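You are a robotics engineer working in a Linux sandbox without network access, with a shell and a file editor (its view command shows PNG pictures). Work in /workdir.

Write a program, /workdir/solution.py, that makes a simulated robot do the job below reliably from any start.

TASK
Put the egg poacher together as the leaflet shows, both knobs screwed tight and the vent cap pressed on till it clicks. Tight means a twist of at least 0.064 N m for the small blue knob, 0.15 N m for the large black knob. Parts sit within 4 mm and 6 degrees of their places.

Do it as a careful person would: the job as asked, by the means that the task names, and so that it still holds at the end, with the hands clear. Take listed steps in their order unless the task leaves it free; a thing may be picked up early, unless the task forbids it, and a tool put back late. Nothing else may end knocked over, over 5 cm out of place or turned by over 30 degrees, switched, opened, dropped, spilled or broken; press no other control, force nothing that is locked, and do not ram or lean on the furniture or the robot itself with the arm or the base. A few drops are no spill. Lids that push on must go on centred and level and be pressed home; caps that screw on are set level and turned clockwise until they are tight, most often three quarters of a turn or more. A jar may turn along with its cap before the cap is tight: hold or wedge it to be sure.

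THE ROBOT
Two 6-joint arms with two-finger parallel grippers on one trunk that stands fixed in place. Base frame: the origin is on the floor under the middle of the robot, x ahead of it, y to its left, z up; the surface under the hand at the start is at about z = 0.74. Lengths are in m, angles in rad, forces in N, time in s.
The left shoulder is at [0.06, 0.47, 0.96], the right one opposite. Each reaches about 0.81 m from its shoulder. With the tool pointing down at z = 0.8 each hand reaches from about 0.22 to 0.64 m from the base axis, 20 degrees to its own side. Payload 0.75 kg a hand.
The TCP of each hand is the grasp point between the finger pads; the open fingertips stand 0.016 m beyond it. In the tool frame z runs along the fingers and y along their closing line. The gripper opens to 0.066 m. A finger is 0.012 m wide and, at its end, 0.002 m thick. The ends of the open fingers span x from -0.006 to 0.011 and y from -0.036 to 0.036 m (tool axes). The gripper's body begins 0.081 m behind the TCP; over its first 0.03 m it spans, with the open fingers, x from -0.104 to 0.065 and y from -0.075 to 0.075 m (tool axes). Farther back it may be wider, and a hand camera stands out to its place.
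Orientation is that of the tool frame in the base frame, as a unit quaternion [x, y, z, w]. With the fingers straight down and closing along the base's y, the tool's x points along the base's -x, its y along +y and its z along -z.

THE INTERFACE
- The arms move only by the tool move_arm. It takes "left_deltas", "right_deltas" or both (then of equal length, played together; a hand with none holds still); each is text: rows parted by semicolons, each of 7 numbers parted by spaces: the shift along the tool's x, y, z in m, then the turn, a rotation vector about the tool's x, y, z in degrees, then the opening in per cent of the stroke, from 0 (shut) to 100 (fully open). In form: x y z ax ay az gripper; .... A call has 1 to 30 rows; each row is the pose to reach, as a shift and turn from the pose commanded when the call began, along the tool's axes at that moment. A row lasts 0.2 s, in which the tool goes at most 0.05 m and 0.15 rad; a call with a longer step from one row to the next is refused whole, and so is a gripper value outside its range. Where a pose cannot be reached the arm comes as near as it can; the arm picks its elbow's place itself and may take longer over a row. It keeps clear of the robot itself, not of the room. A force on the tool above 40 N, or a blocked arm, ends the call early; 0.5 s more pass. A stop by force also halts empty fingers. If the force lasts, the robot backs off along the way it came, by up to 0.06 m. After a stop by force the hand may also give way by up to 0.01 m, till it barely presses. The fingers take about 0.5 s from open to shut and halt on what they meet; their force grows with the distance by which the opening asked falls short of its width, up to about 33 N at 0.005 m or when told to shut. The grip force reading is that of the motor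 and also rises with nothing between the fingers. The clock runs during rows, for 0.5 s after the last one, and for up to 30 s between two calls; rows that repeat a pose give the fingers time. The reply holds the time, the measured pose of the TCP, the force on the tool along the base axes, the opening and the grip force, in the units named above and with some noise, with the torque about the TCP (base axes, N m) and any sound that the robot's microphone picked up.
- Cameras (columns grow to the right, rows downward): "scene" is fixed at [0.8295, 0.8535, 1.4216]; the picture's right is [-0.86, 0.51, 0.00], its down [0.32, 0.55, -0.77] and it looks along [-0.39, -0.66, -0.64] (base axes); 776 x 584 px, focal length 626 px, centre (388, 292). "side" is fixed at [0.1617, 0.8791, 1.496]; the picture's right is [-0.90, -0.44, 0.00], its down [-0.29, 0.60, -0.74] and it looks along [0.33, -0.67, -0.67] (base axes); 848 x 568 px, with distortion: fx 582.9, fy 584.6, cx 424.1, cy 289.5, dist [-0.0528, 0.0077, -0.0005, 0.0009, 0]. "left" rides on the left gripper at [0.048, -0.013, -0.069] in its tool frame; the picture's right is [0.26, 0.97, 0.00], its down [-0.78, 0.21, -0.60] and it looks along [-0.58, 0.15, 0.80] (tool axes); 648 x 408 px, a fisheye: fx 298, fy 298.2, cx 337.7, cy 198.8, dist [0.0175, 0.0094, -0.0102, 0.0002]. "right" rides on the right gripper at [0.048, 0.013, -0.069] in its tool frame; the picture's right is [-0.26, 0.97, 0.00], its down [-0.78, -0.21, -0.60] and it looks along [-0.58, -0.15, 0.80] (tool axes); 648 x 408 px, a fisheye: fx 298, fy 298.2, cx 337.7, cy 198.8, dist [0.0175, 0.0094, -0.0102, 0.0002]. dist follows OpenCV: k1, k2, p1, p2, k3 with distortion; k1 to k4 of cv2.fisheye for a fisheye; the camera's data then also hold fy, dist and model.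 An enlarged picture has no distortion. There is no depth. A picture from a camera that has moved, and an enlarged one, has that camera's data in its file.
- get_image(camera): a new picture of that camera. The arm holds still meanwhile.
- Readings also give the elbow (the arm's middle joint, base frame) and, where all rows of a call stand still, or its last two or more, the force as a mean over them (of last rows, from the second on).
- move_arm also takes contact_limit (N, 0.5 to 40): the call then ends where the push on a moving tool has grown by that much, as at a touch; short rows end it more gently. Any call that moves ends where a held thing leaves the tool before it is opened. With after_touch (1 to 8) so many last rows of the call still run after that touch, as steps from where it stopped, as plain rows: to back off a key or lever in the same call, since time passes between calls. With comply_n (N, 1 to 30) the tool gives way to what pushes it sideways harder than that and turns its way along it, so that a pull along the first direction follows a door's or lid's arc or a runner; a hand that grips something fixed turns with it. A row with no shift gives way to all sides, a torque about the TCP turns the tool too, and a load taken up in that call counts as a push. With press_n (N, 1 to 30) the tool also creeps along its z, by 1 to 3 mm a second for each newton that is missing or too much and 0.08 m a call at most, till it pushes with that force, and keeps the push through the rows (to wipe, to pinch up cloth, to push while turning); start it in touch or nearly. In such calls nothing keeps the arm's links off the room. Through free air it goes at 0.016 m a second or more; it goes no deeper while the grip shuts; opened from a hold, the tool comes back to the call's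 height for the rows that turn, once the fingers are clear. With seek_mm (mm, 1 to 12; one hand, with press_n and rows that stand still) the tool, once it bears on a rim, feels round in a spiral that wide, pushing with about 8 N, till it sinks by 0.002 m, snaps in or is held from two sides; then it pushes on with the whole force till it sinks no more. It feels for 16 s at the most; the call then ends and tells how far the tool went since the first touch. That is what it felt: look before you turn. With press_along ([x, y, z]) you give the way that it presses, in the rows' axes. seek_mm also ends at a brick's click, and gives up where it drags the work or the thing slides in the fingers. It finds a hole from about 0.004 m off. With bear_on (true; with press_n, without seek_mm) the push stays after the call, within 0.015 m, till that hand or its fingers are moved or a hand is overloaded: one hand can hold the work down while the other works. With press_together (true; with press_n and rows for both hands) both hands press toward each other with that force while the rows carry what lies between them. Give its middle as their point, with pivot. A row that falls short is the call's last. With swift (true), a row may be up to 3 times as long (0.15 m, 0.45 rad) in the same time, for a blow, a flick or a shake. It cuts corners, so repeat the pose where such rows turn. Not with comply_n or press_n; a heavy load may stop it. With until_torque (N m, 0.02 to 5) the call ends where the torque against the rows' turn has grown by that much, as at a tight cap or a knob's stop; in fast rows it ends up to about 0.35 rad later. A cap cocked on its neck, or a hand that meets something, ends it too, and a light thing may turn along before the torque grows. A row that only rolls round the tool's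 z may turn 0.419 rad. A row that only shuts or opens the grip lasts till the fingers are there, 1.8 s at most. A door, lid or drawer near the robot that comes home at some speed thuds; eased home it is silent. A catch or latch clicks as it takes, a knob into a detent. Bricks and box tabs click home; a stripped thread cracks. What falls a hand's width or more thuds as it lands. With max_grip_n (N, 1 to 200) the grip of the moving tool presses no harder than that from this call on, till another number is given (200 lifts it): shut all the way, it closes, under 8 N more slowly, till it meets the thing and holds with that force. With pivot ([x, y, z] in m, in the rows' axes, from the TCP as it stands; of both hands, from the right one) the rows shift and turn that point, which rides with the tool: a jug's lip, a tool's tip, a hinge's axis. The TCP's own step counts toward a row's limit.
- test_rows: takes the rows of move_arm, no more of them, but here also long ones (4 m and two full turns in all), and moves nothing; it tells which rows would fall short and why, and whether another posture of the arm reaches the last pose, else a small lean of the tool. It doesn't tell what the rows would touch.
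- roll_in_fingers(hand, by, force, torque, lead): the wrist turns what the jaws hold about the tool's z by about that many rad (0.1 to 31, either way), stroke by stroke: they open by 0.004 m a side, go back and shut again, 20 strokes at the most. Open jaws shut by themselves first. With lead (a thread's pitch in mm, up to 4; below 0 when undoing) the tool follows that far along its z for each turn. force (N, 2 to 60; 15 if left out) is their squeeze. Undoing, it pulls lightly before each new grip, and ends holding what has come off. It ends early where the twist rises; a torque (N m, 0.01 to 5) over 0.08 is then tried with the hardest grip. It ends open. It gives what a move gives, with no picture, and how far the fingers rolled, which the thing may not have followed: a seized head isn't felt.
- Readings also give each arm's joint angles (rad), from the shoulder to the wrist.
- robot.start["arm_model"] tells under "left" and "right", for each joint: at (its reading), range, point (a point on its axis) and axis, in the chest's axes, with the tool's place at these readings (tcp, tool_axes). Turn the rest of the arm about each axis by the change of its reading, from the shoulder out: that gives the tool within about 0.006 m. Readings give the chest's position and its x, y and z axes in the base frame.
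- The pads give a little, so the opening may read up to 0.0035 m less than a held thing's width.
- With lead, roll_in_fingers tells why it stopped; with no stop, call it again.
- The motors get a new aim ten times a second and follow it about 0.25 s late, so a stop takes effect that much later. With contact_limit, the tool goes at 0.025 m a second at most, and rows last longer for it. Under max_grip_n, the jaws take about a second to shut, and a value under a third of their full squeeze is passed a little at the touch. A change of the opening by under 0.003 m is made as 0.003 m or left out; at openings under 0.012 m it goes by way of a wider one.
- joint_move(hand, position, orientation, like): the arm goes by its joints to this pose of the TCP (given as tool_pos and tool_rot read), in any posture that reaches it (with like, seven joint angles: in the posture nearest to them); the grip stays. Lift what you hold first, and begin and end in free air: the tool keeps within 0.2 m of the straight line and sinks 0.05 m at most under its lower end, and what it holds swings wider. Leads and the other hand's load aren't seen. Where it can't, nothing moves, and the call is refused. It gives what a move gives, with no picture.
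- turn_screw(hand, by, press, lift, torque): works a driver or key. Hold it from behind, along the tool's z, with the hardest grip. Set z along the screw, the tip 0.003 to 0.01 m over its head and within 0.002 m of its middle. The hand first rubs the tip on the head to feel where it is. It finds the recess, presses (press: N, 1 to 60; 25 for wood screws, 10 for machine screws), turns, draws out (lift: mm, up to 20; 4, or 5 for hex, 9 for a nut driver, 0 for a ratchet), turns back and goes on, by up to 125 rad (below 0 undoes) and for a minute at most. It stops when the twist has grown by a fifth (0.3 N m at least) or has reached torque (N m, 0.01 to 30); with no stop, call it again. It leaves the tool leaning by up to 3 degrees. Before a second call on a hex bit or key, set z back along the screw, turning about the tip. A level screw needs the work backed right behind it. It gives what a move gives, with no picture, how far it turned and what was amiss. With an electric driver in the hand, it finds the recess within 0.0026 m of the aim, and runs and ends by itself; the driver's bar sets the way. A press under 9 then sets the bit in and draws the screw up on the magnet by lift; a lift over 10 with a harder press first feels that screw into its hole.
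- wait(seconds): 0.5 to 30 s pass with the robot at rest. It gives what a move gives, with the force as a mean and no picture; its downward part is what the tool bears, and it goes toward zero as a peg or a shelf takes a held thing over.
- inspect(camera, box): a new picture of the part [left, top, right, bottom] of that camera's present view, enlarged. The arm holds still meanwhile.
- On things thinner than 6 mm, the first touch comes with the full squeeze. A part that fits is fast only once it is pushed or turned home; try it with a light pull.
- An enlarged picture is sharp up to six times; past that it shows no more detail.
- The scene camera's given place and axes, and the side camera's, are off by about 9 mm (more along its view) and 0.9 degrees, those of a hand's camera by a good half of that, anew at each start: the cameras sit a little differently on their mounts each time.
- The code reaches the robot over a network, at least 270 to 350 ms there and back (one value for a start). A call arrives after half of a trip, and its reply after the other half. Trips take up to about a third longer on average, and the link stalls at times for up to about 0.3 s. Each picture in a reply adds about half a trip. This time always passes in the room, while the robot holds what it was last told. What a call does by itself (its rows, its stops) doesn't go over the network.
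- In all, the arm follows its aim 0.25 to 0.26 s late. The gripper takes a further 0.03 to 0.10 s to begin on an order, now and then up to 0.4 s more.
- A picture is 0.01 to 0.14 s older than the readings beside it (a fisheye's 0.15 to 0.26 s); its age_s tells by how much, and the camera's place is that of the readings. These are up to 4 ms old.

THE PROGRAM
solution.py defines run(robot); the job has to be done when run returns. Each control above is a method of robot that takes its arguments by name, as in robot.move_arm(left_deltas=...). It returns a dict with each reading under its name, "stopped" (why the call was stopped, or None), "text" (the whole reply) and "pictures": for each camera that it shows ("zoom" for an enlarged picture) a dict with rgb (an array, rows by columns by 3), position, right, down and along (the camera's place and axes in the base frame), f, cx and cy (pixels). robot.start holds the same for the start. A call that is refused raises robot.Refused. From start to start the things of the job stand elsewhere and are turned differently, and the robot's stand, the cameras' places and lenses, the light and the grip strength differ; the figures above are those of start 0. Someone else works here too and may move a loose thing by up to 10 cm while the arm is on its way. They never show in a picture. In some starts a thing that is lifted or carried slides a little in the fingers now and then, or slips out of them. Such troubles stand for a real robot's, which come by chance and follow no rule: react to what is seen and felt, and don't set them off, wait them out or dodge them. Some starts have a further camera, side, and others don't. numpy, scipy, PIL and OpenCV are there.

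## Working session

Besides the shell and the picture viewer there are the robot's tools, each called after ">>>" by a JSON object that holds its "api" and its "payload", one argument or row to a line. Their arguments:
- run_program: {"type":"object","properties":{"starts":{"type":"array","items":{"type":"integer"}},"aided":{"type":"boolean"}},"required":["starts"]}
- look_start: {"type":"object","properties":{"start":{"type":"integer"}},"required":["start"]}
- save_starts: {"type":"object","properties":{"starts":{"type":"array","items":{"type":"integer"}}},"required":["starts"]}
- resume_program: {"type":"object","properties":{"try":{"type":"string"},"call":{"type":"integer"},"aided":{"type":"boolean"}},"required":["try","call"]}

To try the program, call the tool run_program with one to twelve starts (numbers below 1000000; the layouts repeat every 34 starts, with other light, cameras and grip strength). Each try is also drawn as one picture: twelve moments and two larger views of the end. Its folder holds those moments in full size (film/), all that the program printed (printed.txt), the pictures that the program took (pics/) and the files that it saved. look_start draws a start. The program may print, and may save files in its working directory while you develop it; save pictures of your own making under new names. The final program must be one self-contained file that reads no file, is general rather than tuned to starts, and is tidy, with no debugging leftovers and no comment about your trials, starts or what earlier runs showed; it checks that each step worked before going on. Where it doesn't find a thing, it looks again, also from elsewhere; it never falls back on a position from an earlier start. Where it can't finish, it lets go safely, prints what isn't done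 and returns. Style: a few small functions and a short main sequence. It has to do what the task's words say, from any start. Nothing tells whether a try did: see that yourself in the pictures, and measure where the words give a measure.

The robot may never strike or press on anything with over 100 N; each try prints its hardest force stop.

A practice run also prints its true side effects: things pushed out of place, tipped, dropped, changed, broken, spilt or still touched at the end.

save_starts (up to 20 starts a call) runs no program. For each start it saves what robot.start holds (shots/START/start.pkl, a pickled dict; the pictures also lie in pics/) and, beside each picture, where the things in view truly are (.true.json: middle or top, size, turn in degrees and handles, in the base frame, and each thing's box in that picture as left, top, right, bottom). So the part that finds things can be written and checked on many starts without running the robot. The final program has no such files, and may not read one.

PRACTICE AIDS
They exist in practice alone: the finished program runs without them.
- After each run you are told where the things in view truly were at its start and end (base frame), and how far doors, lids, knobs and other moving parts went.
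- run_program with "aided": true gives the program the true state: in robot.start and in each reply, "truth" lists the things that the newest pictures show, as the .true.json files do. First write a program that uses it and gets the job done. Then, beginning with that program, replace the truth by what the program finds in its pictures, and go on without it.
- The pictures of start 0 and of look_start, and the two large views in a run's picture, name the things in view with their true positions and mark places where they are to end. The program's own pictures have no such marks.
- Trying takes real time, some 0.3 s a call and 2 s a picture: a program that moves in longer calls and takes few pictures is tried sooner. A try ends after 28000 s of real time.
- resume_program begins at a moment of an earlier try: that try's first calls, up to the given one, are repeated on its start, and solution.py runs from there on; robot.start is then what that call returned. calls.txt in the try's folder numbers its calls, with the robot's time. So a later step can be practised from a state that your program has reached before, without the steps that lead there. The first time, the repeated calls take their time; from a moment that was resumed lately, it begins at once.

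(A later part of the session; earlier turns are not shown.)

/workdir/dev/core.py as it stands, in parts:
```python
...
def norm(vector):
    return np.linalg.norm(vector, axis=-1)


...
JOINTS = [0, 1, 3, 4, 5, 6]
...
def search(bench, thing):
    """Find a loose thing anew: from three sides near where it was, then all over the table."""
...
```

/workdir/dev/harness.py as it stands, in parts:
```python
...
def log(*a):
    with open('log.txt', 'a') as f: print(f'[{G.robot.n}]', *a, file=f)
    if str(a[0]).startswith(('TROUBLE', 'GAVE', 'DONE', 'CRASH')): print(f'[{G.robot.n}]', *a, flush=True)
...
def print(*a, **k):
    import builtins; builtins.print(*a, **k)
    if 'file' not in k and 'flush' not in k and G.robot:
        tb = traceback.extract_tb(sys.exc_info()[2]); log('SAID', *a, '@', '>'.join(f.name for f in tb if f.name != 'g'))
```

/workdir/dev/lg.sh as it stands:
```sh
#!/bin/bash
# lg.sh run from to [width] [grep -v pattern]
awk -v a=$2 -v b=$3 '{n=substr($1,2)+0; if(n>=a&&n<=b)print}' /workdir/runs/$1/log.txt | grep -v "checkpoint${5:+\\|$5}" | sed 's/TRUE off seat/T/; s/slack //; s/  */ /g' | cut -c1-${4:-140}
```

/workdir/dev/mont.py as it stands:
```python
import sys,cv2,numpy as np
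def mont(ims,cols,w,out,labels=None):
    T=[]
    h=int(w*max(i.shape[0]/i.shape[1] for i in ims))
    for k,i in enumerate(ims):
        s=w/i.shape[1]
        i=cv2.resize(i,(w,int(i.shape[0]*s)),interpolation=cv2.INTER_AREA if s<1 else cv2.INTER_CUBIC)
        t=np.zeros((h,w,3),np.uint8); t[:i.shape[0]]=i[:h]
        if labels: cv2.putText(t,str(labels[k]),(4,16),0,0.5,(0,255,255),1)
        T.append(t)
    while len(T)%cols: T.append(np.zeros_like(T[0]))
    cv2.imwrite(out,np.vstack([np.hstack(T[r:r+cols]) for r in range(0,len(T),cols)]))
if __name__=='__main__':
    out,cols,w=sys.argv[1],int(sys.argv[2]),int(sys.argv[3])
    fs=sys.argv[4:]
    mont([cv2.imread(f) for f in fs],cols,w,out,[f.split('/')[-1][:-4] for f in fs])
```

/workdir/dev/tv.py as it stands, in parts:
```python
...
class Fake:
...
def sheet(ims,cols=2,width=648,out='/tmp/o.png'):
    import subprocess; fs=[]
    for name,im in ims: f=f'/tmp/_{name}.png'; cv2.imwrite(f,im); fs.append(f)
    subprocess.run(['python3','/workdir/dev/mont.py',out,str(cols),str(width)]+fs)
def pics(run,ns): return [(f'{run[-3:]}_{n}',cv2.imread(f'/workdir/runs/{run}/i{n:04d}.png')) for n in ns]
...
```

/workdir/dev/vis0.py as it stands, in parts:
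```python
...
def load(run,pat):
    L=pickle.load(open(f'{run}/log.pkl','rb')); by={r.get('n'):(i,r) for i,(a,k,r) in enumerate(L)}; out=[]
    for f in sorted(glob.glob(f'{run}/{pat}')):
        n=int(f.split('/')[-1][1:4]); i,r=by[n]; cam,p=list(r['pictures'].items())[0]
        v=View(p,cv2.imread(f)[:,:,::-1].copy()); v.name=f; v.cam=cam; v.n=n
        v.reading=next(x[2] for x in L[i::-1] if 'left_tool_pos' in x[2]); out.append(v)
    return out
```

View /tmp/o.png

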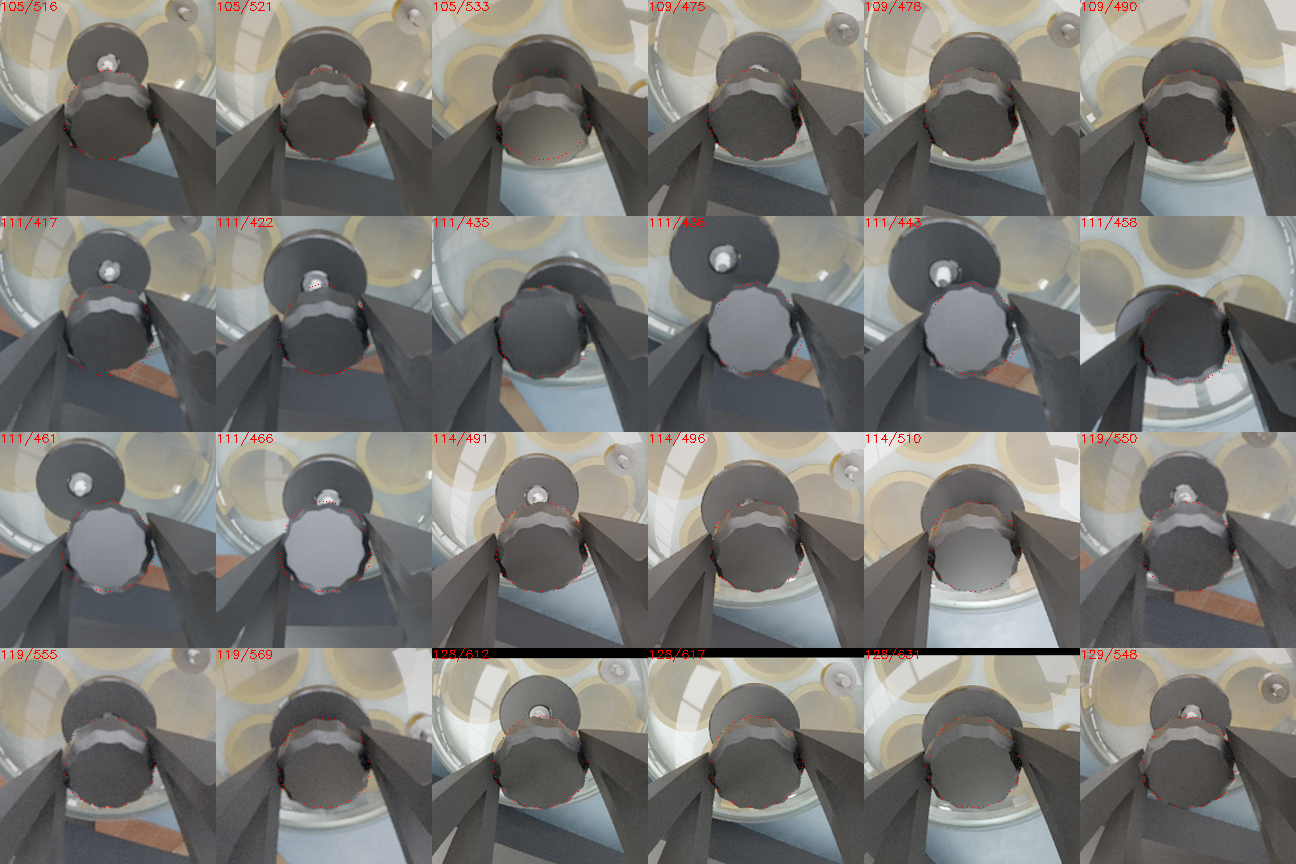

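```bash
cd /workdir; X="bear\|released\|pan 6\|pan 3"; bash dev/lg.sh 020_start119 276 425 128 "$X" | grep -v "sight l carrier\|sight l cup [25] \|sight l cup 130"
```

```text
[285] load l cup open 2.9 m 0.83/0.84/0.85 s 0.53 change [-9.9 -0.6 -0.6 0.3 -0.5 4.5] err [ 0.4 -1.8 0. ] yaw -6
[285] PICKED left cup lean 1
[288] load l cup open 2.9 m 0.64/0.65/0.65 s 0.53 change [ 0.5 -0.2 -0.2 -0.2 1.3 0.6] err [ 2. -1.7 0.9] yaw -5
[288] sight l pan 3 True m 0.91 s 0.50 err [ 1. -2.1 0.4] yaw 2 votes 0.50
[293] load l cup open 3.8 m 0.51/0.64/0.66 s 0.51 change [-1.3 4.1 -5.4 -6.1 -3.2 -0.7] err [ 1.5 -5.5 1.1] yaw -6 TILT 10
[293] sight l pan 3 True m 0.90 s 0.47 err [ 1.1 -1.9 0.3] yaw 2 votes 0.93
[297] OFFERED cup believed [ 2.3 -3.4 28.5] T [-0.9 2.7 25.2] tilt 10 yaw 3
[300] descended bel [ 5.5 -8.2 22.6] T [ 2.1 -1.3 19.2] tilt 10 yaw 3 F [ 2. -3. -1.] op 2.9
[302] stir 0.004 bel [-0.7 2.6 19.9] T [-0.9 3.7 17.2] tilt 13 yaw 4 F [-3. 4. 1.] op 2.9
[306] stir 0.006 bel [-0.9 2.4 16.4] T [-0.9 -0.3 13.2] tilt 16 yaw 3 F [-3. 4. 2.] op 2.9
[309] stir 0.008 bel [ 1.6 0.1 14. ] T [ 1.2 -0.6 11.2] tilt 17 yaw 4 F [-2. 4. 2.] op 2.9
[310] MISSED bel [ 4.2 -3.5 13.7] T [ 2.2 -1.6 11.2] tilt 17 yaw 4 F [-8. 10. 4.] op 2.9
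[312] load l cup open 2.9 m 0.62/0.75/0.79 s 0.49 change [-6.6 -3.5 2.7 4.5 -6.9 2.6] err [-2.3 -1.9 -0.7] yaw -7 TILT 10
[312] sight l pan 3 True m 0.85 s 0.53 err [ 0.8 -1.6 0.4] yaw -1 votes 1.04
[315] load l cup open 2.9 m 0.65/0.67/0.65 s 0.47 change [-0.3 -0.1 -0.3 0.2 -0.9 -0. ] err [ 0.3 -2. 0. ] yaw -7 TILT 2
[315] sight l pan 3 True m 0.81 s 0.59 err [ 0.5 -1.5 0.5] yaw -2 votes 1.17
[318] OFFERED cup believed [-0.3 0.3 30.3] T [ 1.2 -1.6 30.2] tilt 1 yaw 6
[327] descended bel [-0.3 -0. 0.6] T [ 0.2 -0.6 1.2] tilt 1 yaw 6 F [-3. 6. 8.] op 2.9
[327] DOWN bel [-0.3 -0. 0.6] T [ 0.2 -0.6 1.2] tilt 1 yaw 6 F [-3. 6. 8.] op 2.9
[332] sight l cup 3 True m 0.75 s 1.00 err [ 0.6 -1.6 0. ] yaw -1 votes 0.45
[332] sight l pan 3 True m 0.83 s 0.87 err [ 0.7 -0.9 0.7] yaw -0 votes 0.55
[332] INSTALLED cup T [ 0.2 -0.6 0.2] tilt 0 yaw 6 t 718
[334] sight l cup 30 True m 0.72 s 1.00 err [-0.2 -2.2 -0.4] yaw 1 votes 0.75
[346] load l cup open 2.9 m 0.79/0.79/0.79 s 0.71 change [-1.2 -1.7 1.3 0.6 0.2 -1.3] err [ 8. -3.9 0.6] yaw 1 TILT 20
[346] PICKED left cup lean 20
[349] load l cup open 2.9 m 0.74/0.74/0.74 s 0.71 change [-0.1 0.1 0.3 -0.1 -0.1 0. ] err [ 1. -0.7 -0.1] yaw 1 TILT 4
[349] sight l pan 3 True m 0.23 s 0.28 err [ 1.8 2.6 -1.1] yaw -0 votes 0.55
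[349] SAID Trying again, as a pose is out of the left arm's reach. @ persist>install>set_in>offer>settle>trim>must_solve
[352] load l cup open 2.9 m 0.78/0.79/0.78 s 0.72 change [-0.1 -0.1 0.2 0.3 -0.1 -0. ] err [-0.9 -2.8 -0.5] yaw 1
[356] descended err [-0.3 -0.8 -0.7] yaw 2
[368] sight l pan 6 True m 0.40 s 0.91 err [ 2.9 0.1 -1.8] yaw -1 votes 0.98
[370] sight l cup 30 True m 0.69 s 1.00 err [-1.3 -2.1 0.3] yaw -0 votes 1.67
[381] load l cup open 2.9 m 0.79/0.79/0.80 s 0.70 change [-1.2 -1. 0.4 0.3 0. -1. ] err [-1.1 -2.2 -0.8] yaw 1
[381] PICKED left cup lean 0
[384] load l cup open 2.9 m 0.72/0.72/0.72 s 0.70 change [ 0.2 0.2 -0.3 -0.2 0.4 -0. ] err [ 1.6 -2.8 0.7] yaw 0 TILT 3
[384] sight l pan 3 True m 0.28 s 0.29 err [ 2.5 -0.8 -0.9] yaw -1 votes 0.98
[389] load l cup open 2.9 m 0.78/0.78/0.79 s 0.70 change [-0. 0.1 -0. -0.2 0. -0. ] err [ 2.4 -3. 0.1] yaw 1 TILT 4
[389] sight l pan 3 True m 0.35 s 0.28 err [ 1.9 -1.5 -1. ] yaw -1 votes 0.98
[393] OFFERED cup believed [ 1. -0.4 37.3] T [ 0.8 -0.4 37.2] tilt 4 yaw 0
[403] descended bel [ 1.3 -2.4 2.2] T [-0.1 -0.7 2.2] tilt 3 yaw -1 F [-1. 0. 6.] op 2.9
[403] DOWN bel [ 1.3 -2.4 2.2] T [-0.1 -0.7 2.2] tilt 3 yaw -1 F [-1. 0. 6.] op 2.9
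[408] sight l cup 3 True m 0.75 s 1.00 err [ 0.9 -1.9 0.4] yaw -1 votes 0.65
[408] sight l pan 3 True m 0.56 s 0.51 err [-0.2 -1.1 -0. ] yaw -1 votes 0.02
[408] INSTALLED cup T [-0.1 -0.7 0.2] tilt 0 yaw -1 t 871
[410] sight l cup 30 True m 0.63 s 1.00 err [ 0.4 -1.6 -0.2] yaw -0 votes 0.68
[422] load l cup open 2.9 m 0.75/0.78/0.77 s 0.70 change [ 1.7 1.7 1.5 -1.6 0.5 0.8] err [12.2 -0.2 2.7] yaw -2 TILT 29
[422] PICKED left cup lean 33
[424] load l cup open 2.9 m 0.34/0.35/0.35 s 0.71 change [-0.1 -0.1 1. 0.2 0.3 0.2] err [ 0.8 -0. -0.4] yaw -1
[424] sight l pan 3 True m 0.87 s 0.28 err [ 0.2 -0.8 0.2] yaw -7 votes 0.40
```

```bash
cd /workdir; X="bear\|released\|pan 6\|pan 3"; bash dev/lg.sh 020_start129 330 402 128 "$X" | grep -v "sight l carrier\|sight l cup 130"; echo; bash dev/lg.sh 020_start132 334 362 128 "$X"; echo; bash dev/lg.sh 020_start133 286 312 128 "$X" | grep -v "cup 130"
```

```text
[331] stir 0.004 bel [ 0. -0.8 -0.8] T [ 0.9 -1.7 0.2] tilt 0 yaw 0 F [ 4. -6. 13.] op 3.4
[332] DOWN bel [ 0.2 -1. -1. ] T [ 0.9 -1.7 0.2] tilt 0 yaw 0 F [ 7. -10. 13.] op 3.4
[337] sight l cup 3 True m 0.74 s 1.00 err [7.3 3.2 1.8] yaw 0 votes 0.58
[337] sight l pan 3 True m 0.46 s 0.47 err [ 4. 4.3 -0.5] yaw 6 votes 0.02
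[337] INSTALLED cup T [ 0.9 -0.7 1.2] tilt 0 yaw 0 t 635
[339] sight l cup 30 True m 0.83 s 1.00 err [ 4.7 3.4 -0.4] yaw 0 votes 1.30
[341] sight l cup 5 True m 0.80 s 0.96 err [ 5. 2.8 -0.2] yaw 0 votes 1.89
[343] sight l cup 2 True m 0.81 s 0.76 err [ 5.2 2.7 -0.2] yaw 0 votes 2.58
[344] SAID Trying again, as a pose is out of the left arm's reach. @ persist>install>fetch>set_aside>pick>settle>trim>must_solve
[353] sight l pan 6 True m 0.33 s 0.79 err [ 7.8 6.9 -0.9] yaw -1 votes 0.49
[355] sight l cup 30 True m 0.75 s 1.00 err [ 5.5 4.6 -0.2] yaw 0 votes 3.27
[355] SAID Trying again, as the cup is out of reach now. @ persist>install>fetch>pick
[364] sight l pan 6 True m 0.81 s 0.65 err [5.8 5.9 1. ] yaw -1 votes 0.96
[366] sight l cup 30 True m 0.75 s 0.99 err [ 5.8 4.6 -0.4] yaw -0 votes 3.92
[366] SAID Trying again, as the cup is out of reach now. @ persist>install>fetch>pick
[375] sight l pan 6 True m 0.46 s 0.78 err [ 9. 6.4 -1.8] yaw -1 votes 1.43
[377] sight l cup 30 True m 0.75 s 1.00 err [ 5.8 5. -0.8] yaw -0 votes 4.58
[377] SAID Trying again, as the cup is out of reach now. @ persist>install>fetch>pick
[386] sight l cup 30 True m 0.79 s 1.00 err [ 5.1 2.8 -0.3] yaw -0 votes 5.59
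[388] sight l cup 5 True m 0.68 s 1.00 err [ 4.5 2.7 -0.9] yaw -0 votes 6.10
[390] sight l cup 2 True m 0.69 s 0.86 err [ 4.7 2.6 -1.2] yaw -0 votes 6.51
[395] load l cup open 7.5 m 0.05/0.34/0.33 s 0.71 change [-0.9 9. 2.2 -9.8 -0.6 7.7] err [ 6.7 2.6 -1.1] yaw -6 TILT 5
[395] PICKED left cup lean 37
[397] load l cup open 7.5 m 0.42/0.34/0.36 s 0.71 change [-0.1 0.3 -0.1 -0.7 -0.2 0.4] err [ 2.9 3.8 -2.9] yaw -6 TILT 2
[402] descended err [ 2.9 3. -1.8] yaw -7

[335] sight l cup 3 True m 0.79 s 1.00 err [ 4.2 3.8 -2.1] yaw -3 votes 0.63
[335] sight l pan 3 True m 0.37 s 0.62 err [ 6.3 3.4 -0.7] yaw -2 votes 0.02
[335] sight l carrier 2 True m 0.55 s 0.36 err [ 4.5 3.6 -0.3] yaw -0 votes 0.54
[335] INSTALLED cup T [ 0.1 -1.3 1.2] tilt 0 yaw 1 t 618
[337] sight l cup 30 True m 0.67 s 0.91 err [3.2 3.8 0.8] yaw -0 votes 1.43
[339] sight l cup 5 True m 0.59 s 1.00 err [3.5 3.7 0.5] yaw -0 votes 1.97
[341] sight l cup 2 True m 0.57 s 0.80 err [3.6 3.6 0.4] yaw -1 votes 2.55
[346] load l cup open 7.9 m 0.14/0.59/0.35 s 0.70 change [ 1.4 7.6 3.5 -10.1 0.8 7.6] err [4.9 3.1 0.7] yaw -4 TILT 4
[346] PICKED left cup lean 37
[348] load l cup open 7.6 m 0.47/0.55/0.51 s 0.67 change [-0.3 5. 2. -5.9 0.4 3.9] err [ 1.9 6.6 -0.3] yaw -7 TILT 8
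[348] SAID Trying again, as a pose is out of the left arm's reach. @ persist>install>fetch>set_aside>put_down>settle>trim>must_s
[350] load l cup open 7.6 m 0.57/0.56/0.54 s 0.67 change [ 0. 0.1 -0.7 -0.5 0.2 0.3] err [2.8 4.4 0.3] yaw -7 TILT 2
[353] descended err [ 3.3 4.1 -0.3] yaw -7
[359] sight l cup 130 True m 0.69 s 1.00 err [3. 4.1 0.7] yaw 1 votes 0.56
[361] sight l cup 130 True m 0.70 s 1.00 err [2.8 3.9 0.8] yaw 1 votes 1.05

[288] sight l cup 3 True m 0.77 s 1.00 err [ 8.1 -2.6 -2.9] yaw -3 votes 0.53
[288] sight l pan 3 True m 0.77 s 0.62 err [ 7.5 -2. 0.4] yaw -0 votes 0.02
[288] sight l carrier 2 True m 0.28 s 0.35 err [ 3.3 -1.9 2.3] yaw 4 votes 0.51
[288] INSTALLED cup T [-0.4 0.6 1.2] tilt 0 yaw 1 t 571
[290] sight l cup 30 True m 0.53 s 1.00 err [ 8.7 -2.7 0.8] yaw -0 votes 0.86
[290] SAID Trying again, as the cup is out of reach now. @ persist>install>fetch>pick
[299] sight l cup 30 True m 0.62 s 0.76 err [ 9.8 -3.3 1.5] yaw -1 votes 1.41
[301] sight l cup 5 True m 0.46 s 0.96 err [10.3 -3. 1.3] yaw -1 votes 1.92
[303] sight l cup 2 True m 0.54 s 0.82 err [10.3 -3.3 1.4] yaw -1 votes 2.40
[308] load l cup open 8.0 m 0.11/0.46/0.37 s 0.63 change [ 1. 9.2 5.4 -10.3 0.9 8.6] err [12.8 -5.2 1. ] yaw -8 TILT 6
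[308] PICKED left cup lean 40
[310] load l cup open 8.0 m 0.48/0.49/0.57 s 0.64 change [-0. 0.2 -0. -0.1 -0.3 0.3] err [11. -1.8 1.3] yaw -7
```

```bash
cd /workdir; export OMP_NUM_THREADS=1; cat >> dev/tv.py <<'E'
def calls(run,a,b,rows=False):
    L=pickle.load(open(f'/workdir/runs/{run}/log.pkl','rb')); r=Fake(0); r.start={**L[0][2],'pictures':{h:{**L[0][2]['pictures'][h],'rgb':r.start['pictures'][h]['rgb']} for h in('left','right')}}
    for name,k,rep in L:
        if name=='move_arm' and a<=rep.get('n',0)<=b:
            h='left' if 'left_deltas' in k else 'right'; R=np.array([x.split() for x in k[h+'_deltas'].split(';')],float)
            q=np.array(rep[h+'_joint angles'])[JOINTS]
            print(rep['n'],h[0],len(R),'rows to',R[-1,:3]*1000,R[-1,3:6].round(),'%.0f'%R[-1,6],'pos',np.array(rep[h+'_tool_pos'])*1000-[0,0,740],'q',' '.join('%.2f'%x for x in q),'F',np.round(rep[h+'_force']).astype(int),'STOP' if rep['stopped'] else '', 'swift' if k.get('swift') else '')
            if rows: print(R[:,:6]*[1000,1000,1000,1,1,1])
E
python3 - <<'E' | sed 's/  */ /g'
import sys; sys.path.insert(0,'/workdir/dev')
from tv import *
calls('020_start114',373,392); print(); calls('020_start129',468,478); print(); calls('020_start119',286,297)
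E
bash dev/lg.sh 020_start129 455 482 128
```

```text
373 r 12 rows to [-473. 8.2 58.1] [ -4. -10. -58.] 100 pos [ 642. -230.3 170.4] q 0.39 1.10 0.26 -0.01 1.57 0.10 F [-6 -3 0] swift
375 r 3 rows to [10.8 -6.5 64.1] [ 0. -0. -1.] 100 pos [ 645.3 -235.7 95.1] q 0.39 1.07 0.56 -0.02 1.31 0.07 F [10 4 0] swift
377 r 2 rows to [-9.3 3.8 7. ] [-0. -2. 1.] 52 pos [ 655.1 -231.9 98.8] q 0.39 1.09 0.52 -0.02 1.29 0.08 F [6 2 2] 
379 r 4 rows to [ 8.8 0.5 25.5] [ 0. 2. -1.] 52 pos [ 652.7 -231.6 73.8] q 0.39 1.15 0.49 -0.02 1.30 0.08 F [-16 -5 1] 
380 r 4 rows to [-2.4 -1.9 9.6] [-0. -1. 1.] 52 pos [ 654.8 -230.7 64.9] q 0.39 1.17 0.47 -0.02 1.28 0.08 F [-12 -5 2] 
381 r 4 rows to [ 2.6 -0.7 1.5] [0. 1. 0.] 52 pos [ 654.9 -230.9 64.1] q 0.39 1.18 0.46 -0.02 1.29 0.09 F [-16 -7 3] 
382 r 4 rows to [-17.1 0.6 -32.3] [-0. -4. -1.] 52 pos [ 657.1 -230.2 68.3] q 0.39 1.17 0.47 -0.02 1.28 0.08 F [ 6 2 -3] 
383 r 4 rows to [19.1 -0.9 32.2] [ 0. 4. -0.] 52 pos [ 655.5 -231. 63.9] q 0.39 1.18 0.45 -0.02 1.29 0.07 F [-15 -5 2] 
384 r 1 rows to [0. 0. 0.] [0. 0. 0.] 0 pos [ 655.2 -230.6 63.9] q 0.39 1.18 0.45 -0.02 1.30 0.07 F [-13 -4 2] 
385 r 3 rows to [-17.3 0.8 -52.6] [-0. -3. 0.] 0 pos [ 653.1 -231.9 77.3] q 0.39 1.18 0.42 -0.02 1.35 0.07 F [ 3 1 -8] 
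387 r 30 rows to [ 220.2 358.4 -112.6] [ -26. 2. -108.] 0 pos [ 641.5 -236.5 64. ] q 0.39 1.16 0.48 -0.02 1.35 0.07 F [7 2 0] STOP 
388 r 15 rows to [ 54.9 -64.4 -60.2] [ 1. -7. 6.] 0 pos [ 632.1 -246.4 67.3] q 0.38 1.11 0.57 -0.02 1.35 0.08 F [-16 -8 -2] STOP swift
389 r 14 rows to [ 44.4 -59.1 -53.5] [ 0. -9. 5.] 0 pos [ 621.5 -255.3 65.3] q 0.37 1.08 0.65 -0.02 1.36 0.09 F [-16 -6 -4] STOP swift
390 r 13 rows to [ 33.4 -54.2 -52.6] [ -0. -11. 4.] 0 pos [ 596.1 -314.4 93.9] q 0.29 0.71 1.27 -0.02 0.95 0.08 F [13 5 -6] swift
392 r 4 rows to [17. -4.3 37.7] [0. 2. 0.] 0 pos [ 596.4 -319.1 80.7] q 0.28 0.71 1.32 -0.02 0.87 0.07 F [1 1 0] 

468 r 4 rows to [ 6.5 4.6 28.4] [-3. 2. -0.] 0 pos [318.4 18. 126.6] q 1.10 0.81 0.95 -0.06 1.38 -0.86 F [-3 -4 -2] 
469 r 4 rows to [ -2.3 -4.3 -20.3] [ 2. -2. 1.] 0 pos [320.6 20.3 125.5] q 1.10 0.81 0.96 -0.06 1.36 -0.86 F [ 7 14 -3] 
470 r 4 rows to [-2.1 1.8 3.9] [-0. -0. -0.] 0 pos [319.3 20.6 123.3] q 1.11 0.81 0.97 -0.06 1.35 -0.85 F [ 0 0 -6] 
471 r 4 rows to [ 3.6 6.3 26.7] [-3. 2. -0.] 0 pos [317.5 17.8 117.8] q 1.11 0.82 0.97 -0.06 1.36 -0.85 F [-5 -9 -2] 
472 r 2 rows to [-0.1 -0.5 3.4] [-0. 0. -0.] 0 pos [318.4 17.6 117.5] q 1.10 0.82 0.97 -0.06 1.36 -0.85 F [ -6 -13 2] 
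473 r 30 rows to [0.1 0. 0. ] [-0. 0. 0.] 0 pos [317.3 18.1 118. ] q 1.11 0.82 0.97 -0.06 1.36 -0.86 F [1 2 1] STOP 
474 r 2 rows to [-0.6 0.2 7.4] [-0. 0. 0.] 0 pos [317.7 19.2 117.7] q 1.11 0.82 0.96 -0.06 1.36 -0.85 F [ -4 -10 1] 
475 r 2 rows to [-1.4 -1.8 -2.8] [ 0. -1. 0.] 0 pos [319.1 19.9 117.8] q 1.10 0.83 0.95 -0.06 1.36 -0.85 F [ 0 -1 3] 
476 r 1 rows to [0. 0. 0.] [0. 0. 0.] 60 pos [318.7 20.5 117.9] q 1.11 0.83 0.95 -0.06 1.36 -0.85 F [ 0 -1 1] 
477 r 6 rows to [ -1. -6.4 -81.2] [ 3. -2. 1.] 60 pos [319.5 24.9 179.6] q 1.11 0.78 0.83 -0.06 1.50 -0.85 F [-1 -4 -5] 
478 r 2 rows to [1. 1.6 5.4] [-2. 2. 0.] 100 pos [319.7 25.2 196.5] q 1.11 0.79 0.76 -0.06 1.57 -0.85 F [ -6 -14 -4] 

286 l 30 rows to [ 299.2 16.5 -100.5] [ 1. 1. 117.] 0 pos [465.7 292.3 174.3] q 0.42 0.38 1.55 -0.02 1.24 -0.65 F [ 8 -3 0] 
287 l 21 rows to [ -94. -234.9 49.8] [ 0. -1. 94.] 0 pos [304.4 98.5 133.6] q 1.00 0.41 1.63 -0.02 1.08 -1.72 F [ 1 -2 2] 
289 l 4 rows to [ 7. 2.5 -4.1] [-3. -1. 0.] 0 pos [310.3 98.6 129.6] q 0.98 0.41 1.66 0.00 1.02 -1.77 F [ 4 -8 3] 
290 l 4 rows to [-3.3 -5.1 18.8] [ 2. -0. -1.] 0 pos [309.6 99.8 126.5] q 0.98 0.41 1.66 0.00 1.02 -1.76 F [ 0 1 11] 
291 l 4 rows to [-0.7 -1.1 2.8] [ 0. -0. -0.] 0 pos [309.2 101.3 121.9] q 0.97 0.41 1.67 0.01 1.01 -1.76 F [ 1 0 11] 
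292 l 4 rows to [ -1.1 -0. -14.3] [-1. 0. 0.] 0 pos [308.5 101.1 124.7] q 0.98 0.41 1.67 0.00 1.02 -1.75 F [ 6 -8 3] 
294 l 4 rows to [ 0.9 4.3 16. ] [7. 3. 1.] 0 pos [311.2 97.8 119.4] q 1.01 0.48 1.57 -0.08 1.14 -1.70 F [-2 7 8] 
295 l 4 rows to [ -5.5 -11.2 12.6] [ 2. -0. 0.] 0 pos [301. 107.6 101.1] q 1.02 0.50 1.61 -0.08 1.13 -1.70 F [ 0 -1 2] 
296 l 4 rows to [ 3.3 -2.2 -13.9] [-1. 0. -1.] 0 pos [299.2 110.7 100.5] q 1.02 0.50 1.61 -0.08 1.13 -1.70 F [ 4 -8 -3] 
297 l 4 rows to [ 0.9 1.1 -0.8] [-1. 0. -0.] 0 pos [299.6 111.3 101.2] q 1.02 0.50 1.62 -0.08 1.13 -1.69 F [ 5 -8 -1] 
[458] load r lid open 13.5 m 0.57/0.59/0.58 s 0.49 change [-1.4 -0.4 -1.1 0.3 -1.2 0.1] err [-4.2 2.5 -2. ] yaw 0
[458] PICKED right lid lean 1
[460] load r lid open 13.5 m 0.16/0.19/0.31 s 0.48 change [ 1.6 -0.9 2.7 0.6 0.8 -1.2] err [-5.2 1.6 -2.8] yaw -0
[463] load r lid open 13.5 m 0.20/0.22/0.22 s 0.48 change [ 1.6 -1.1 2.9 0.7 0.7 -1.3] err [-5.7 1.1 -2.6] yaw 0
[467] OFFERED lid believed [ 0.2 1.6 11.4] T [-1.1 2.2 13. ] tilt 1 yaw 0
[471] descended bel [-0.3 -0.9 -1.9] T [-1.1 0.2 0. ] tilt 0 yaw 1 F [-5. -9. -2.] op 13.5
[472] bear 4 bel [ 0.6 -1.1 -2.2] T [0.4 0.3 0. ] tilt 0 yaw -4 F [ -6. -13. 2.] op 13.5
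[473] ! stopped in row 17 (right hand): the force on the tool passed its limit at 40 N (the readings are from after the stop); t
[473] stir 0.004 bel [-0.5 -0.7 -1.6] T [ 0.4 -0.7 0. ] tilt 0 yaw 3 F [1. 2. 1.] op 13.5
[474] bear 4 bel [-0.1 0.8 -2. ] T [-1.1 -0.8 0. ] tilt 0 yaw 4 F [ -4. -10. 1.] op 13.5
[474] DOWN bel [-0.1 0.8 -2. ] T [-1.1 -0.8 0. ] tilt 0 yaw 4 F [ -4. -10. 1.] op 13.5
[475] bear 2 bel [ 1.4 1.4 -1.9] T [1.9 0.2 0. ] tilt 0 yaw 4 F [-0. -1. 3.] op 13.5
[476] released bel [ 0.9 2.3 -1.8] T [-0.6 1.1 0. ] tilt 0 yaw -22 F [-1. -2. 1.] op 39.4
[479] sight r lid 3 True m 0.31 s 0.70 err [-6.2 1.8 -1. ] yaw 23 votes -0.21
[479] sight r pan 3 False m 0.00 s 0.00 err [-6.6 1.7 0. ] yaw 2 votes 0.02
[479] INSTALLED lid T [-0.6 1.1 0. ] tilt 0 yaw -22 t 880
[481] sight r collar 30 True m 0.82 s 1.00 err [-2.6 1.8 1.2] 
```

```bash
cd /workdir; export OMP_NUM_THREADS=1; bash dev/lg.sh 020_start119 272 316 128 "bear\|stir\|load" | grep sight; echo; cat runs/020_*/log.txt | grep "sight . carrier 2 True" | python3 -c "
import sys,re,numpy as np
R=[]
for l in sys.stdin:
    m=re.search(r'm ([\d.]+) s ([\d.]+) err \[([^]]*)\] yaw (-?\d+)',l)
    if m: R.append([float(m.group(1)),float(m.group(2)),*map(float,m.group(3).split()),float(m.group(4))])
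R=np.array(R); print(len(R)); print(np.percentile(R[:,0],[5,25,50,75]),np.percentile(R[:,1],[5,25,50,75])); print(R[np.argsort(-abs(R[:,5]))[:12]])
"; grep -h "OFFERED cup" runs/020_*/log.txt | sed -E 's/.*believed (\[[^]]*\]) TRUE off seat (\[[^]]*\])/\1 \2/' | python3 -c "
import sys,re,numpy as np
R=np.array([[float(x) for x in re.findall(r'-?\d+\.?\d*',l)] for l in sys.stdin]); d=R[:,3:5]-R[:,:2]; print(len(R),np.sort(np.hypot(*d.T)).round(1)); print(np.sort(R[:,7]))"; python3 - <<'E'
import sys; sys.path.insert(0,'/workdir/dev')
from tv import *
sheet(pics('020_start119',[285,288])+pics('020_start128',[144,511]))
E
bash dev/lg.sh 020_start128 128 150 128; bash dev/lg.sh 020_start128 493 530 128 bear
```

```text
[273] sight l cup 3 True m 0.83 s 1.00 err [-0.1 -2.3 0.1] yaw 1 votes 0.42
[273] sight l pan 3 True m 0.51 s 0.73 err [ 0.8 -2.1 0. ] yaw 2 votes 0.02
[273] sight l carrier 2 True m 0.48 s 0.72 err [-0.3 -1.7 -0.7] yaw 1 votes 1.87
[275] sight l cup 30 True m 0.73 s 1.00 err [-0.5 -1.7 0.3] yaw -1 votes 1.17
[277] sight l cup 5 True m 0.77 s 0.96 err [-0.7 -2.1 -0.6] yaw -1 votes 1.51
[279] sight l cup 2 False m 0.19 s 0.71 err [-1.7 -0.1 -2.6] yaw -1 TILT 10 votes 1.51
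[288] sight l pan 3 True m 0.91 s 0.50 err [ 1. -2.1 0.4] yaw 2 votes 0.50
[288] sight l carrier 2 True m 0.66 s 0.31 err [ 1.3 -2.1 -0.5] yaw 1 votes 2.45
[293] sight l pan 3 True m 0.90 s 0.47 err [ 1.1 -1.9 0.3] yaw 2 votes 0.93
[293] sight l carrier 2 True m 0.65 s 0.29 err [ 1.1 -2.6 -0.3] yaw 0 votes 2.95
[312] sight l pan 3 True m 0.85 s 0.53 err [ 0.8 -1.6 0.4] yaw -1 votes 1.04
[312] sight l carrier 2 True m 0.62 s 0.41 err [ 0.1 -2. -0.2] yaw -0 votes 3.59
[315] sight l pan 3 True m 0.81 s 0.59 err [ 0.5 -1.5 0.5] yaw -2 votes 1.17
[315] sight l carrier 2 True m 0.58 s 0.34 err [-0. -1.7 -0.1] yaw -0 votes 4.15

0
44 [ 0.2  0.2  0.2  0.3  0.4  0.4  0.4  0.5  0.5  0.5  0.6  0.6  0.6  0.7
  0.7  0.8  0.9  1.1  1.3  1.3  1.3  1.3  1.4  1.6  1.7  1.9  1.9  1.9
  2.1  2.2  2.2  2.2  2.3  2.4  2.4  2.4  2.5  2.7  2.7  2.8  3.2  3.4
  6.9 15.8]
[-2. -2. -1. -1. -1. -1. -1. -1.  0.  0.  0.  0.  0.  0.  0.  0.  0.  0.
  0.  0.  0.  0.  0.  0.  0.  0.  0.  0.  0.  0.  0.  1.  1.  1.  1.  1.
  1.  1.  1.  1.  3.  3.  6.  6.]
[128] load l carrier open 15.0 m 0.57/0.54/0.55 s 0.47 change [-0. -0.1 0.1 -0. 0.1 0.1] err [6.8 1.7 0.3] yaw 0
[130] OFFERED carrier believed [-0.4 -0.1 19.2] T [-0.6 0.6 19.8] tilt 0 yaw -1
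[136] descended bel [-0.1 0.3 -0.1] T [ 1.4 -0.4 0.8] tilt 0 yaw -1 F [-3. 4. 3.] op 15.0
[136] DOWN bel [-0.1 0.3 -0.1] T [ 1.4 -0.4 0.8] tilt 0 yaw -1 F [-3. 4. 3.] op 15.0
[137] bear 2 bel [-0. 0.3 -0.2] T [ 1.4 -0.4 -0.2] tilt 0 yaw -1 F [ 2. -3. 8.] op 15.0
[138] released bel [-0.1 0.3 -0.2] T [ 1.4 -0.4 -0.2] tilt 0 yaw -1 F [ 1. -2. 0.] op 41.0
[141] sight l carrier 3 True m 0.63 s 0.76 err [ 5.7 1.1 -0.6] yaw 1 votes 1.48
[141] sight l pan 3 True m 0.77 s 0.17 err [6.2 1.6 0.6] yaw 2 votes 0.06
[141] INSTALLED carrier T [ 1.4 -0.4 -0.2] tilt 0 yaw -1 t 238
[144] sight r pan 6 False m 0.18 s 0.73 err [6.2 1.6 0.6] yaw 2 votes 0.06
[144] sight r pan 130 False m 0.02 s 0.67 err [6.2 1.6 0.6] yaw 2 votes 0.06
[144] SAID Trying again, as the pan is not where it was. @ persist>install>fetch>inspect_stack
[147] sight r blue knob 130 True m 0.72 s 1.00 err [-2.1 -2.5 0.7] 
[149] sight r blue knob 130 True m 0.72 s 1.00 err [-2.9 -3. 1.3] 
[493] load r lid open 13.4 m 0.27/0.22/0.40 s 0.41 change [-2.2 -1.5 0.6 -0. -0.2 -0.3] err [-0.1 -4.5 -1.6] yaw -0
[496] load r lid open 13.4 m 0.35/0.39/0.39 s 0.38 change [-0.3 -0.8 1.6 0.7 -1. -1. ] err [-0.5 -4.5 -1.6] yaw 0
[500] OFFERED lid believed [ 0.8 -0.4 9.2] T [-1.2 0.6 11. ] tilt 1 yaw 2
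[503] descended bel [ 0.6 -0.3 -1.3] T [-1.2 -0.4 1. ] tilt 0 yaw 2 F [-5. -9. -2.] op 13.4
[505] stir 0.004 bel [ 0.7 -0.1 -2.9] T [0.1 0.8 0. ] tilt 0 yaw -8 F [ 5. 8. 10.] op 13.3
[506] DOWN bel [ 0.8 -0. -2.9] T [0.1 0.8 0. ] tilt 0 yaw -8 F [ 7. 10. 12.] op 13.3
[508] released bel [ 3.1 0.8 -2.4] T [-1.3 -1.2 0. ] tilt 0 yaw -8 F [4. 7. 7.] op 39.0
[511] sight r lid 3 True m 0.32 s 0.55 err [-0.6 -3.2 0.3] yaw 7 votes -0.04
[511] sight r pan 3 False m 0.00 s 0.00 err [4.9 0.7 0. ] yaw -1 votes 0.02
[511] SAID Trying again, as the lid doesn't sit in its place. @ persist>install>check_seated
[515] sight l lid 130 True m 0.43 s 0.79 err [ 6.3 0.6 -0.2] yaw -0 votes 0.42
[517] sight l lid 130 True m 0.46 s 0.80 err [ 5.8 0.9 -0.3] yaw -2 votes 1.12
[519] sight l lid 130 True m 0.31 s 0.78 err [ 6.7 2.3 -0.9] yaw -2 votes 1.27
[521] sight l pan 6 True m 0.76 s 0.83 err [ 5.1 -0.4 3.9] yaw 1 votes 0.50
[523] sight l pan 6 True m 0.64 s 0.84 err [ 4.6 -0.2 3.5] yaw 0 votes 0.96
[525] sight l lid 6 True m 0.45 s 0.74 err [ 5.6 1.3 -0.4] yaw -1 votes 1.56
[527] sight l lid 5 True m 0.29 s 0.70 err [ 4.7 2.4 -1.6] yaw -1 votes 2.22
[529] sight l lid 2 True m 0.30 s 0.65 err [ 5.5 1.7 -0.8] yaw -1 votes 2.78Traceback (most recent call last):
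  File "<string>", line 7, in <module>
    R=np.array(R); print(len(R)); print(np.percentile(R[:,0],[5,25,50,75]),np.percentile(R[:,1],[5,25,50,75])); print(R[np.argsort(-abs(R[:,5]))[:12]])
                                                      ~^^^^^
IndexError: too many indices for array: array is 1-dimensional, but 2 were indexed
```

View /tmp/o.png

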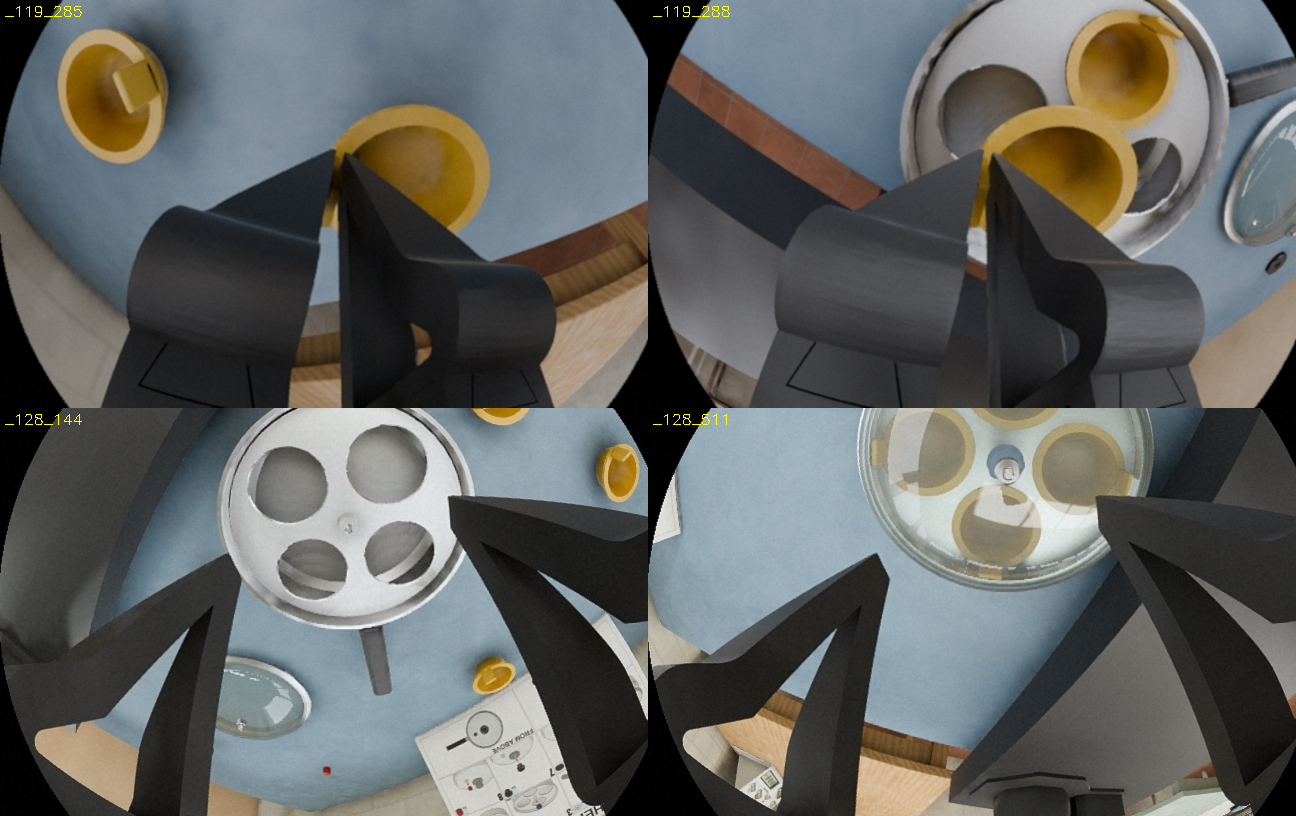

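```bash
cd /workdir; export OMP_NUM_THREADS=1; python3 - <<'E' | sed 's/  */ /g'
import sys; sys.path.insert(0,'/workdir/dev')
from tv import *
calls('020_start119',274,285)
# approach statistics: tool position at the last look vs at the grip
out=[]
for run in sorted(glob.glob('/workdir/runs/020_*')):
    L=[x for x in pickle.load(open(run+'/log.pkl','rb')) if x[0]!='note'][1:]
    for i,(name,k,r) in enumerate(L):
        h='left' if 'left_deltas' in k else 'right'
        if name=='move_arm' and k[h+'_deltas'].count(';')==0 and float(k[h+'_deltas'].split()[-1])==0:
            j=i
            while L[j][0]!='get_image': j-=1
            if i-j>8: continue
            prev=L[j-1]; 
            if prev[0]!='move_arm' or h+'_deltas' not in prev[1] or float(prev[1][h+'_deltas'].split()[-1]) in (0,): continue
            if norm(np.array(prev[2][h+'_tool_pos'])-r[h+'_tool_pos'])>.04: continue
            Rm=Rotation.from_quat(r[h+'_tool_rot']).as_matrix()
            d=lambda x: Rm.T@(np.array(x[2][h+'_tool_pos'])-L[i-1][2][h+'_tool_pos'])*1000
            out.append([*d(prev),*d(L[j+1]),i-j-1,r[h+'_opening']*1000])
out=np.array(out); print(len(out))
for name,c in (('lat1',norm(out[:,:2])),('z1',out[:,2]),('lat2',norm(out[:,3:5])),('z2',out[:,5]),('n',out[:,6])): print(name,np.percentile(c,[0,2,10,50,90,98,100]))
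E
```

```text
274 l 17 rows to [-368.1 -376.4 71.2] [-5. -5. 57.] 100 pos [645.6 530.4 128.8] q -0.10 1.04 0.50 -0.01 1.60 0.81 F [2 1 3] swift
276 l 3 rows to [ 6.2 -3.2 41.1] [-2. 1. -3.] 100 pos [641.9 526.1 84. ] q -0.09 1.11 0.51 -0.01 1.57 0.86 F [-12 0 1] 
278 l 2 rows to [ 1.4 1. 34.8] [-1. 1. 1.] 36 pos [643.8 520.9 60.6] q -0.08 1.15 0.52 -0.01 1.53 0.86 F [-10 -1 7] 
280 l 4 rows to [-9.7 -3.1 2.3] [ 2. -2. -0.] 36 pos [648.5 528.8 46.9] q -0.10 1.18 0.51 -0.01 1.49 0.85 F [-3 0 1] 
281 l 4 rows to [ -2.9 -9.7 -26.2] [ 2. -2. -0.] 36 pos [651.6 527.9 47.4] q -0.09 1.17 0.52 -0.02 1.47 0.85 F [ 4 1 -4] 
282 l 4 rows to [-0.1 -1.9 -4. ] [ 0. -0. -0.] 36 pos [654. 527.4 52.1] q -0.09 1.17 0.51 -0.02 1.47 0.86 F [13 1 -3] 
283 l 1 rows to [0. 0. 0.] [0. 0. 0.] 0 pos [653.6 526.8 53. ] q -0.09 1.15 0.54 -0.02 1.45 0.86 F [9 1 0] 
284 l 3 rows to [ 1. 1.9 -21.1] [-0. 0. -0.] 0 pos [652.5 526.5 72.3] q -0.09 1.11 0.55 -0.02 1.48 0.86 F [11 1 -3] Traceback (most recent call last):
  File "<stdin>", line 19, in <module>
  File "<stdin>", line 18, in <lambda>
KeyError: 'right_tool_pos'
```

```bash
cd /workdir; export OMP_NUM_THREADS=1; python3 - <<'E' | sed 's/  */ /g'
import sys; sys.path.insert(0,'/workdir/dev')
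from tv import *
out=[]
for run in sorted(glob.glob('/workdir/runs/020_*')):
    L=[x for x in pickle.load(open(run+'/log.pkl','rb')) if x[0]!='note'][1:]
    for i,(name,k,r) in enumerate(L):
        h='left' if 'left_deltas' in k else 'right'
        if name=='move_arm' and k[h+'_deltas'].count(';')==0 and float(k[h+'_deltas'].split()[-1])==0:
            j=i
            while L[j][0]!='get_image': j-=1
            if i-j>8 or i-j<2 or L[j-2][0]!='get_image' or L[j-1][0]!='move_arm' or L[j-3][0]!='move_arm': continue
            if norm(np.array(L[j-1][2][h+'_tool_pos'])-r[h+'_tool_pos'])>.04 or r[h+'_opening']<.002: continue
            Rm=Rotation.from_quat(r[h+'_tool_rot']).as_matrix()
            d=lambda x: Rm.T@(np.array(x[2][h+'_tool_pos'])-L[i-1][2][h+'_tool_pos'])*1000
            out.append([*d(L[j-1]),*d(L[j+1]),i-j-1,r[h+'_opening']*1000,*d(L[j-3])])
out=np.array(out); print(len(out))
for name,c in (('lat0',norm(out[:,8:10])),('z0',out[:,10]),('lat1',norm(out[:,:2])),('z1',out[:,2]),('lat2',norm(out[:,3:5])),('z2',out[:,5]),('n',out[:,6])): print(name,np.percentile(c,[0,2,10,50,90,98,100]))
E
```

```text
138
lat0 [ 0.3 0.5 1.2 2.9 7. 11.9 45.5]
z0 [-90.3 -51.6 -47.8 -44.8 -39.9 -32. -29.6]
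lat1 [ 0.1 0.3 0.5 1.6 4. 6.9 12. ]
z1 [-37.8 -26.9 -22. -19.7 -17.5 -14.4 -8.6]
lat2 [0.1 0.2 0.5 1.3 3. 4.4 7. ]
z2 [-11.9 -10.8 -9.5 -7.6 -5.2 -2.9 5.2]
n [2. 2. 2. 3. 5. 5. 5.]
```

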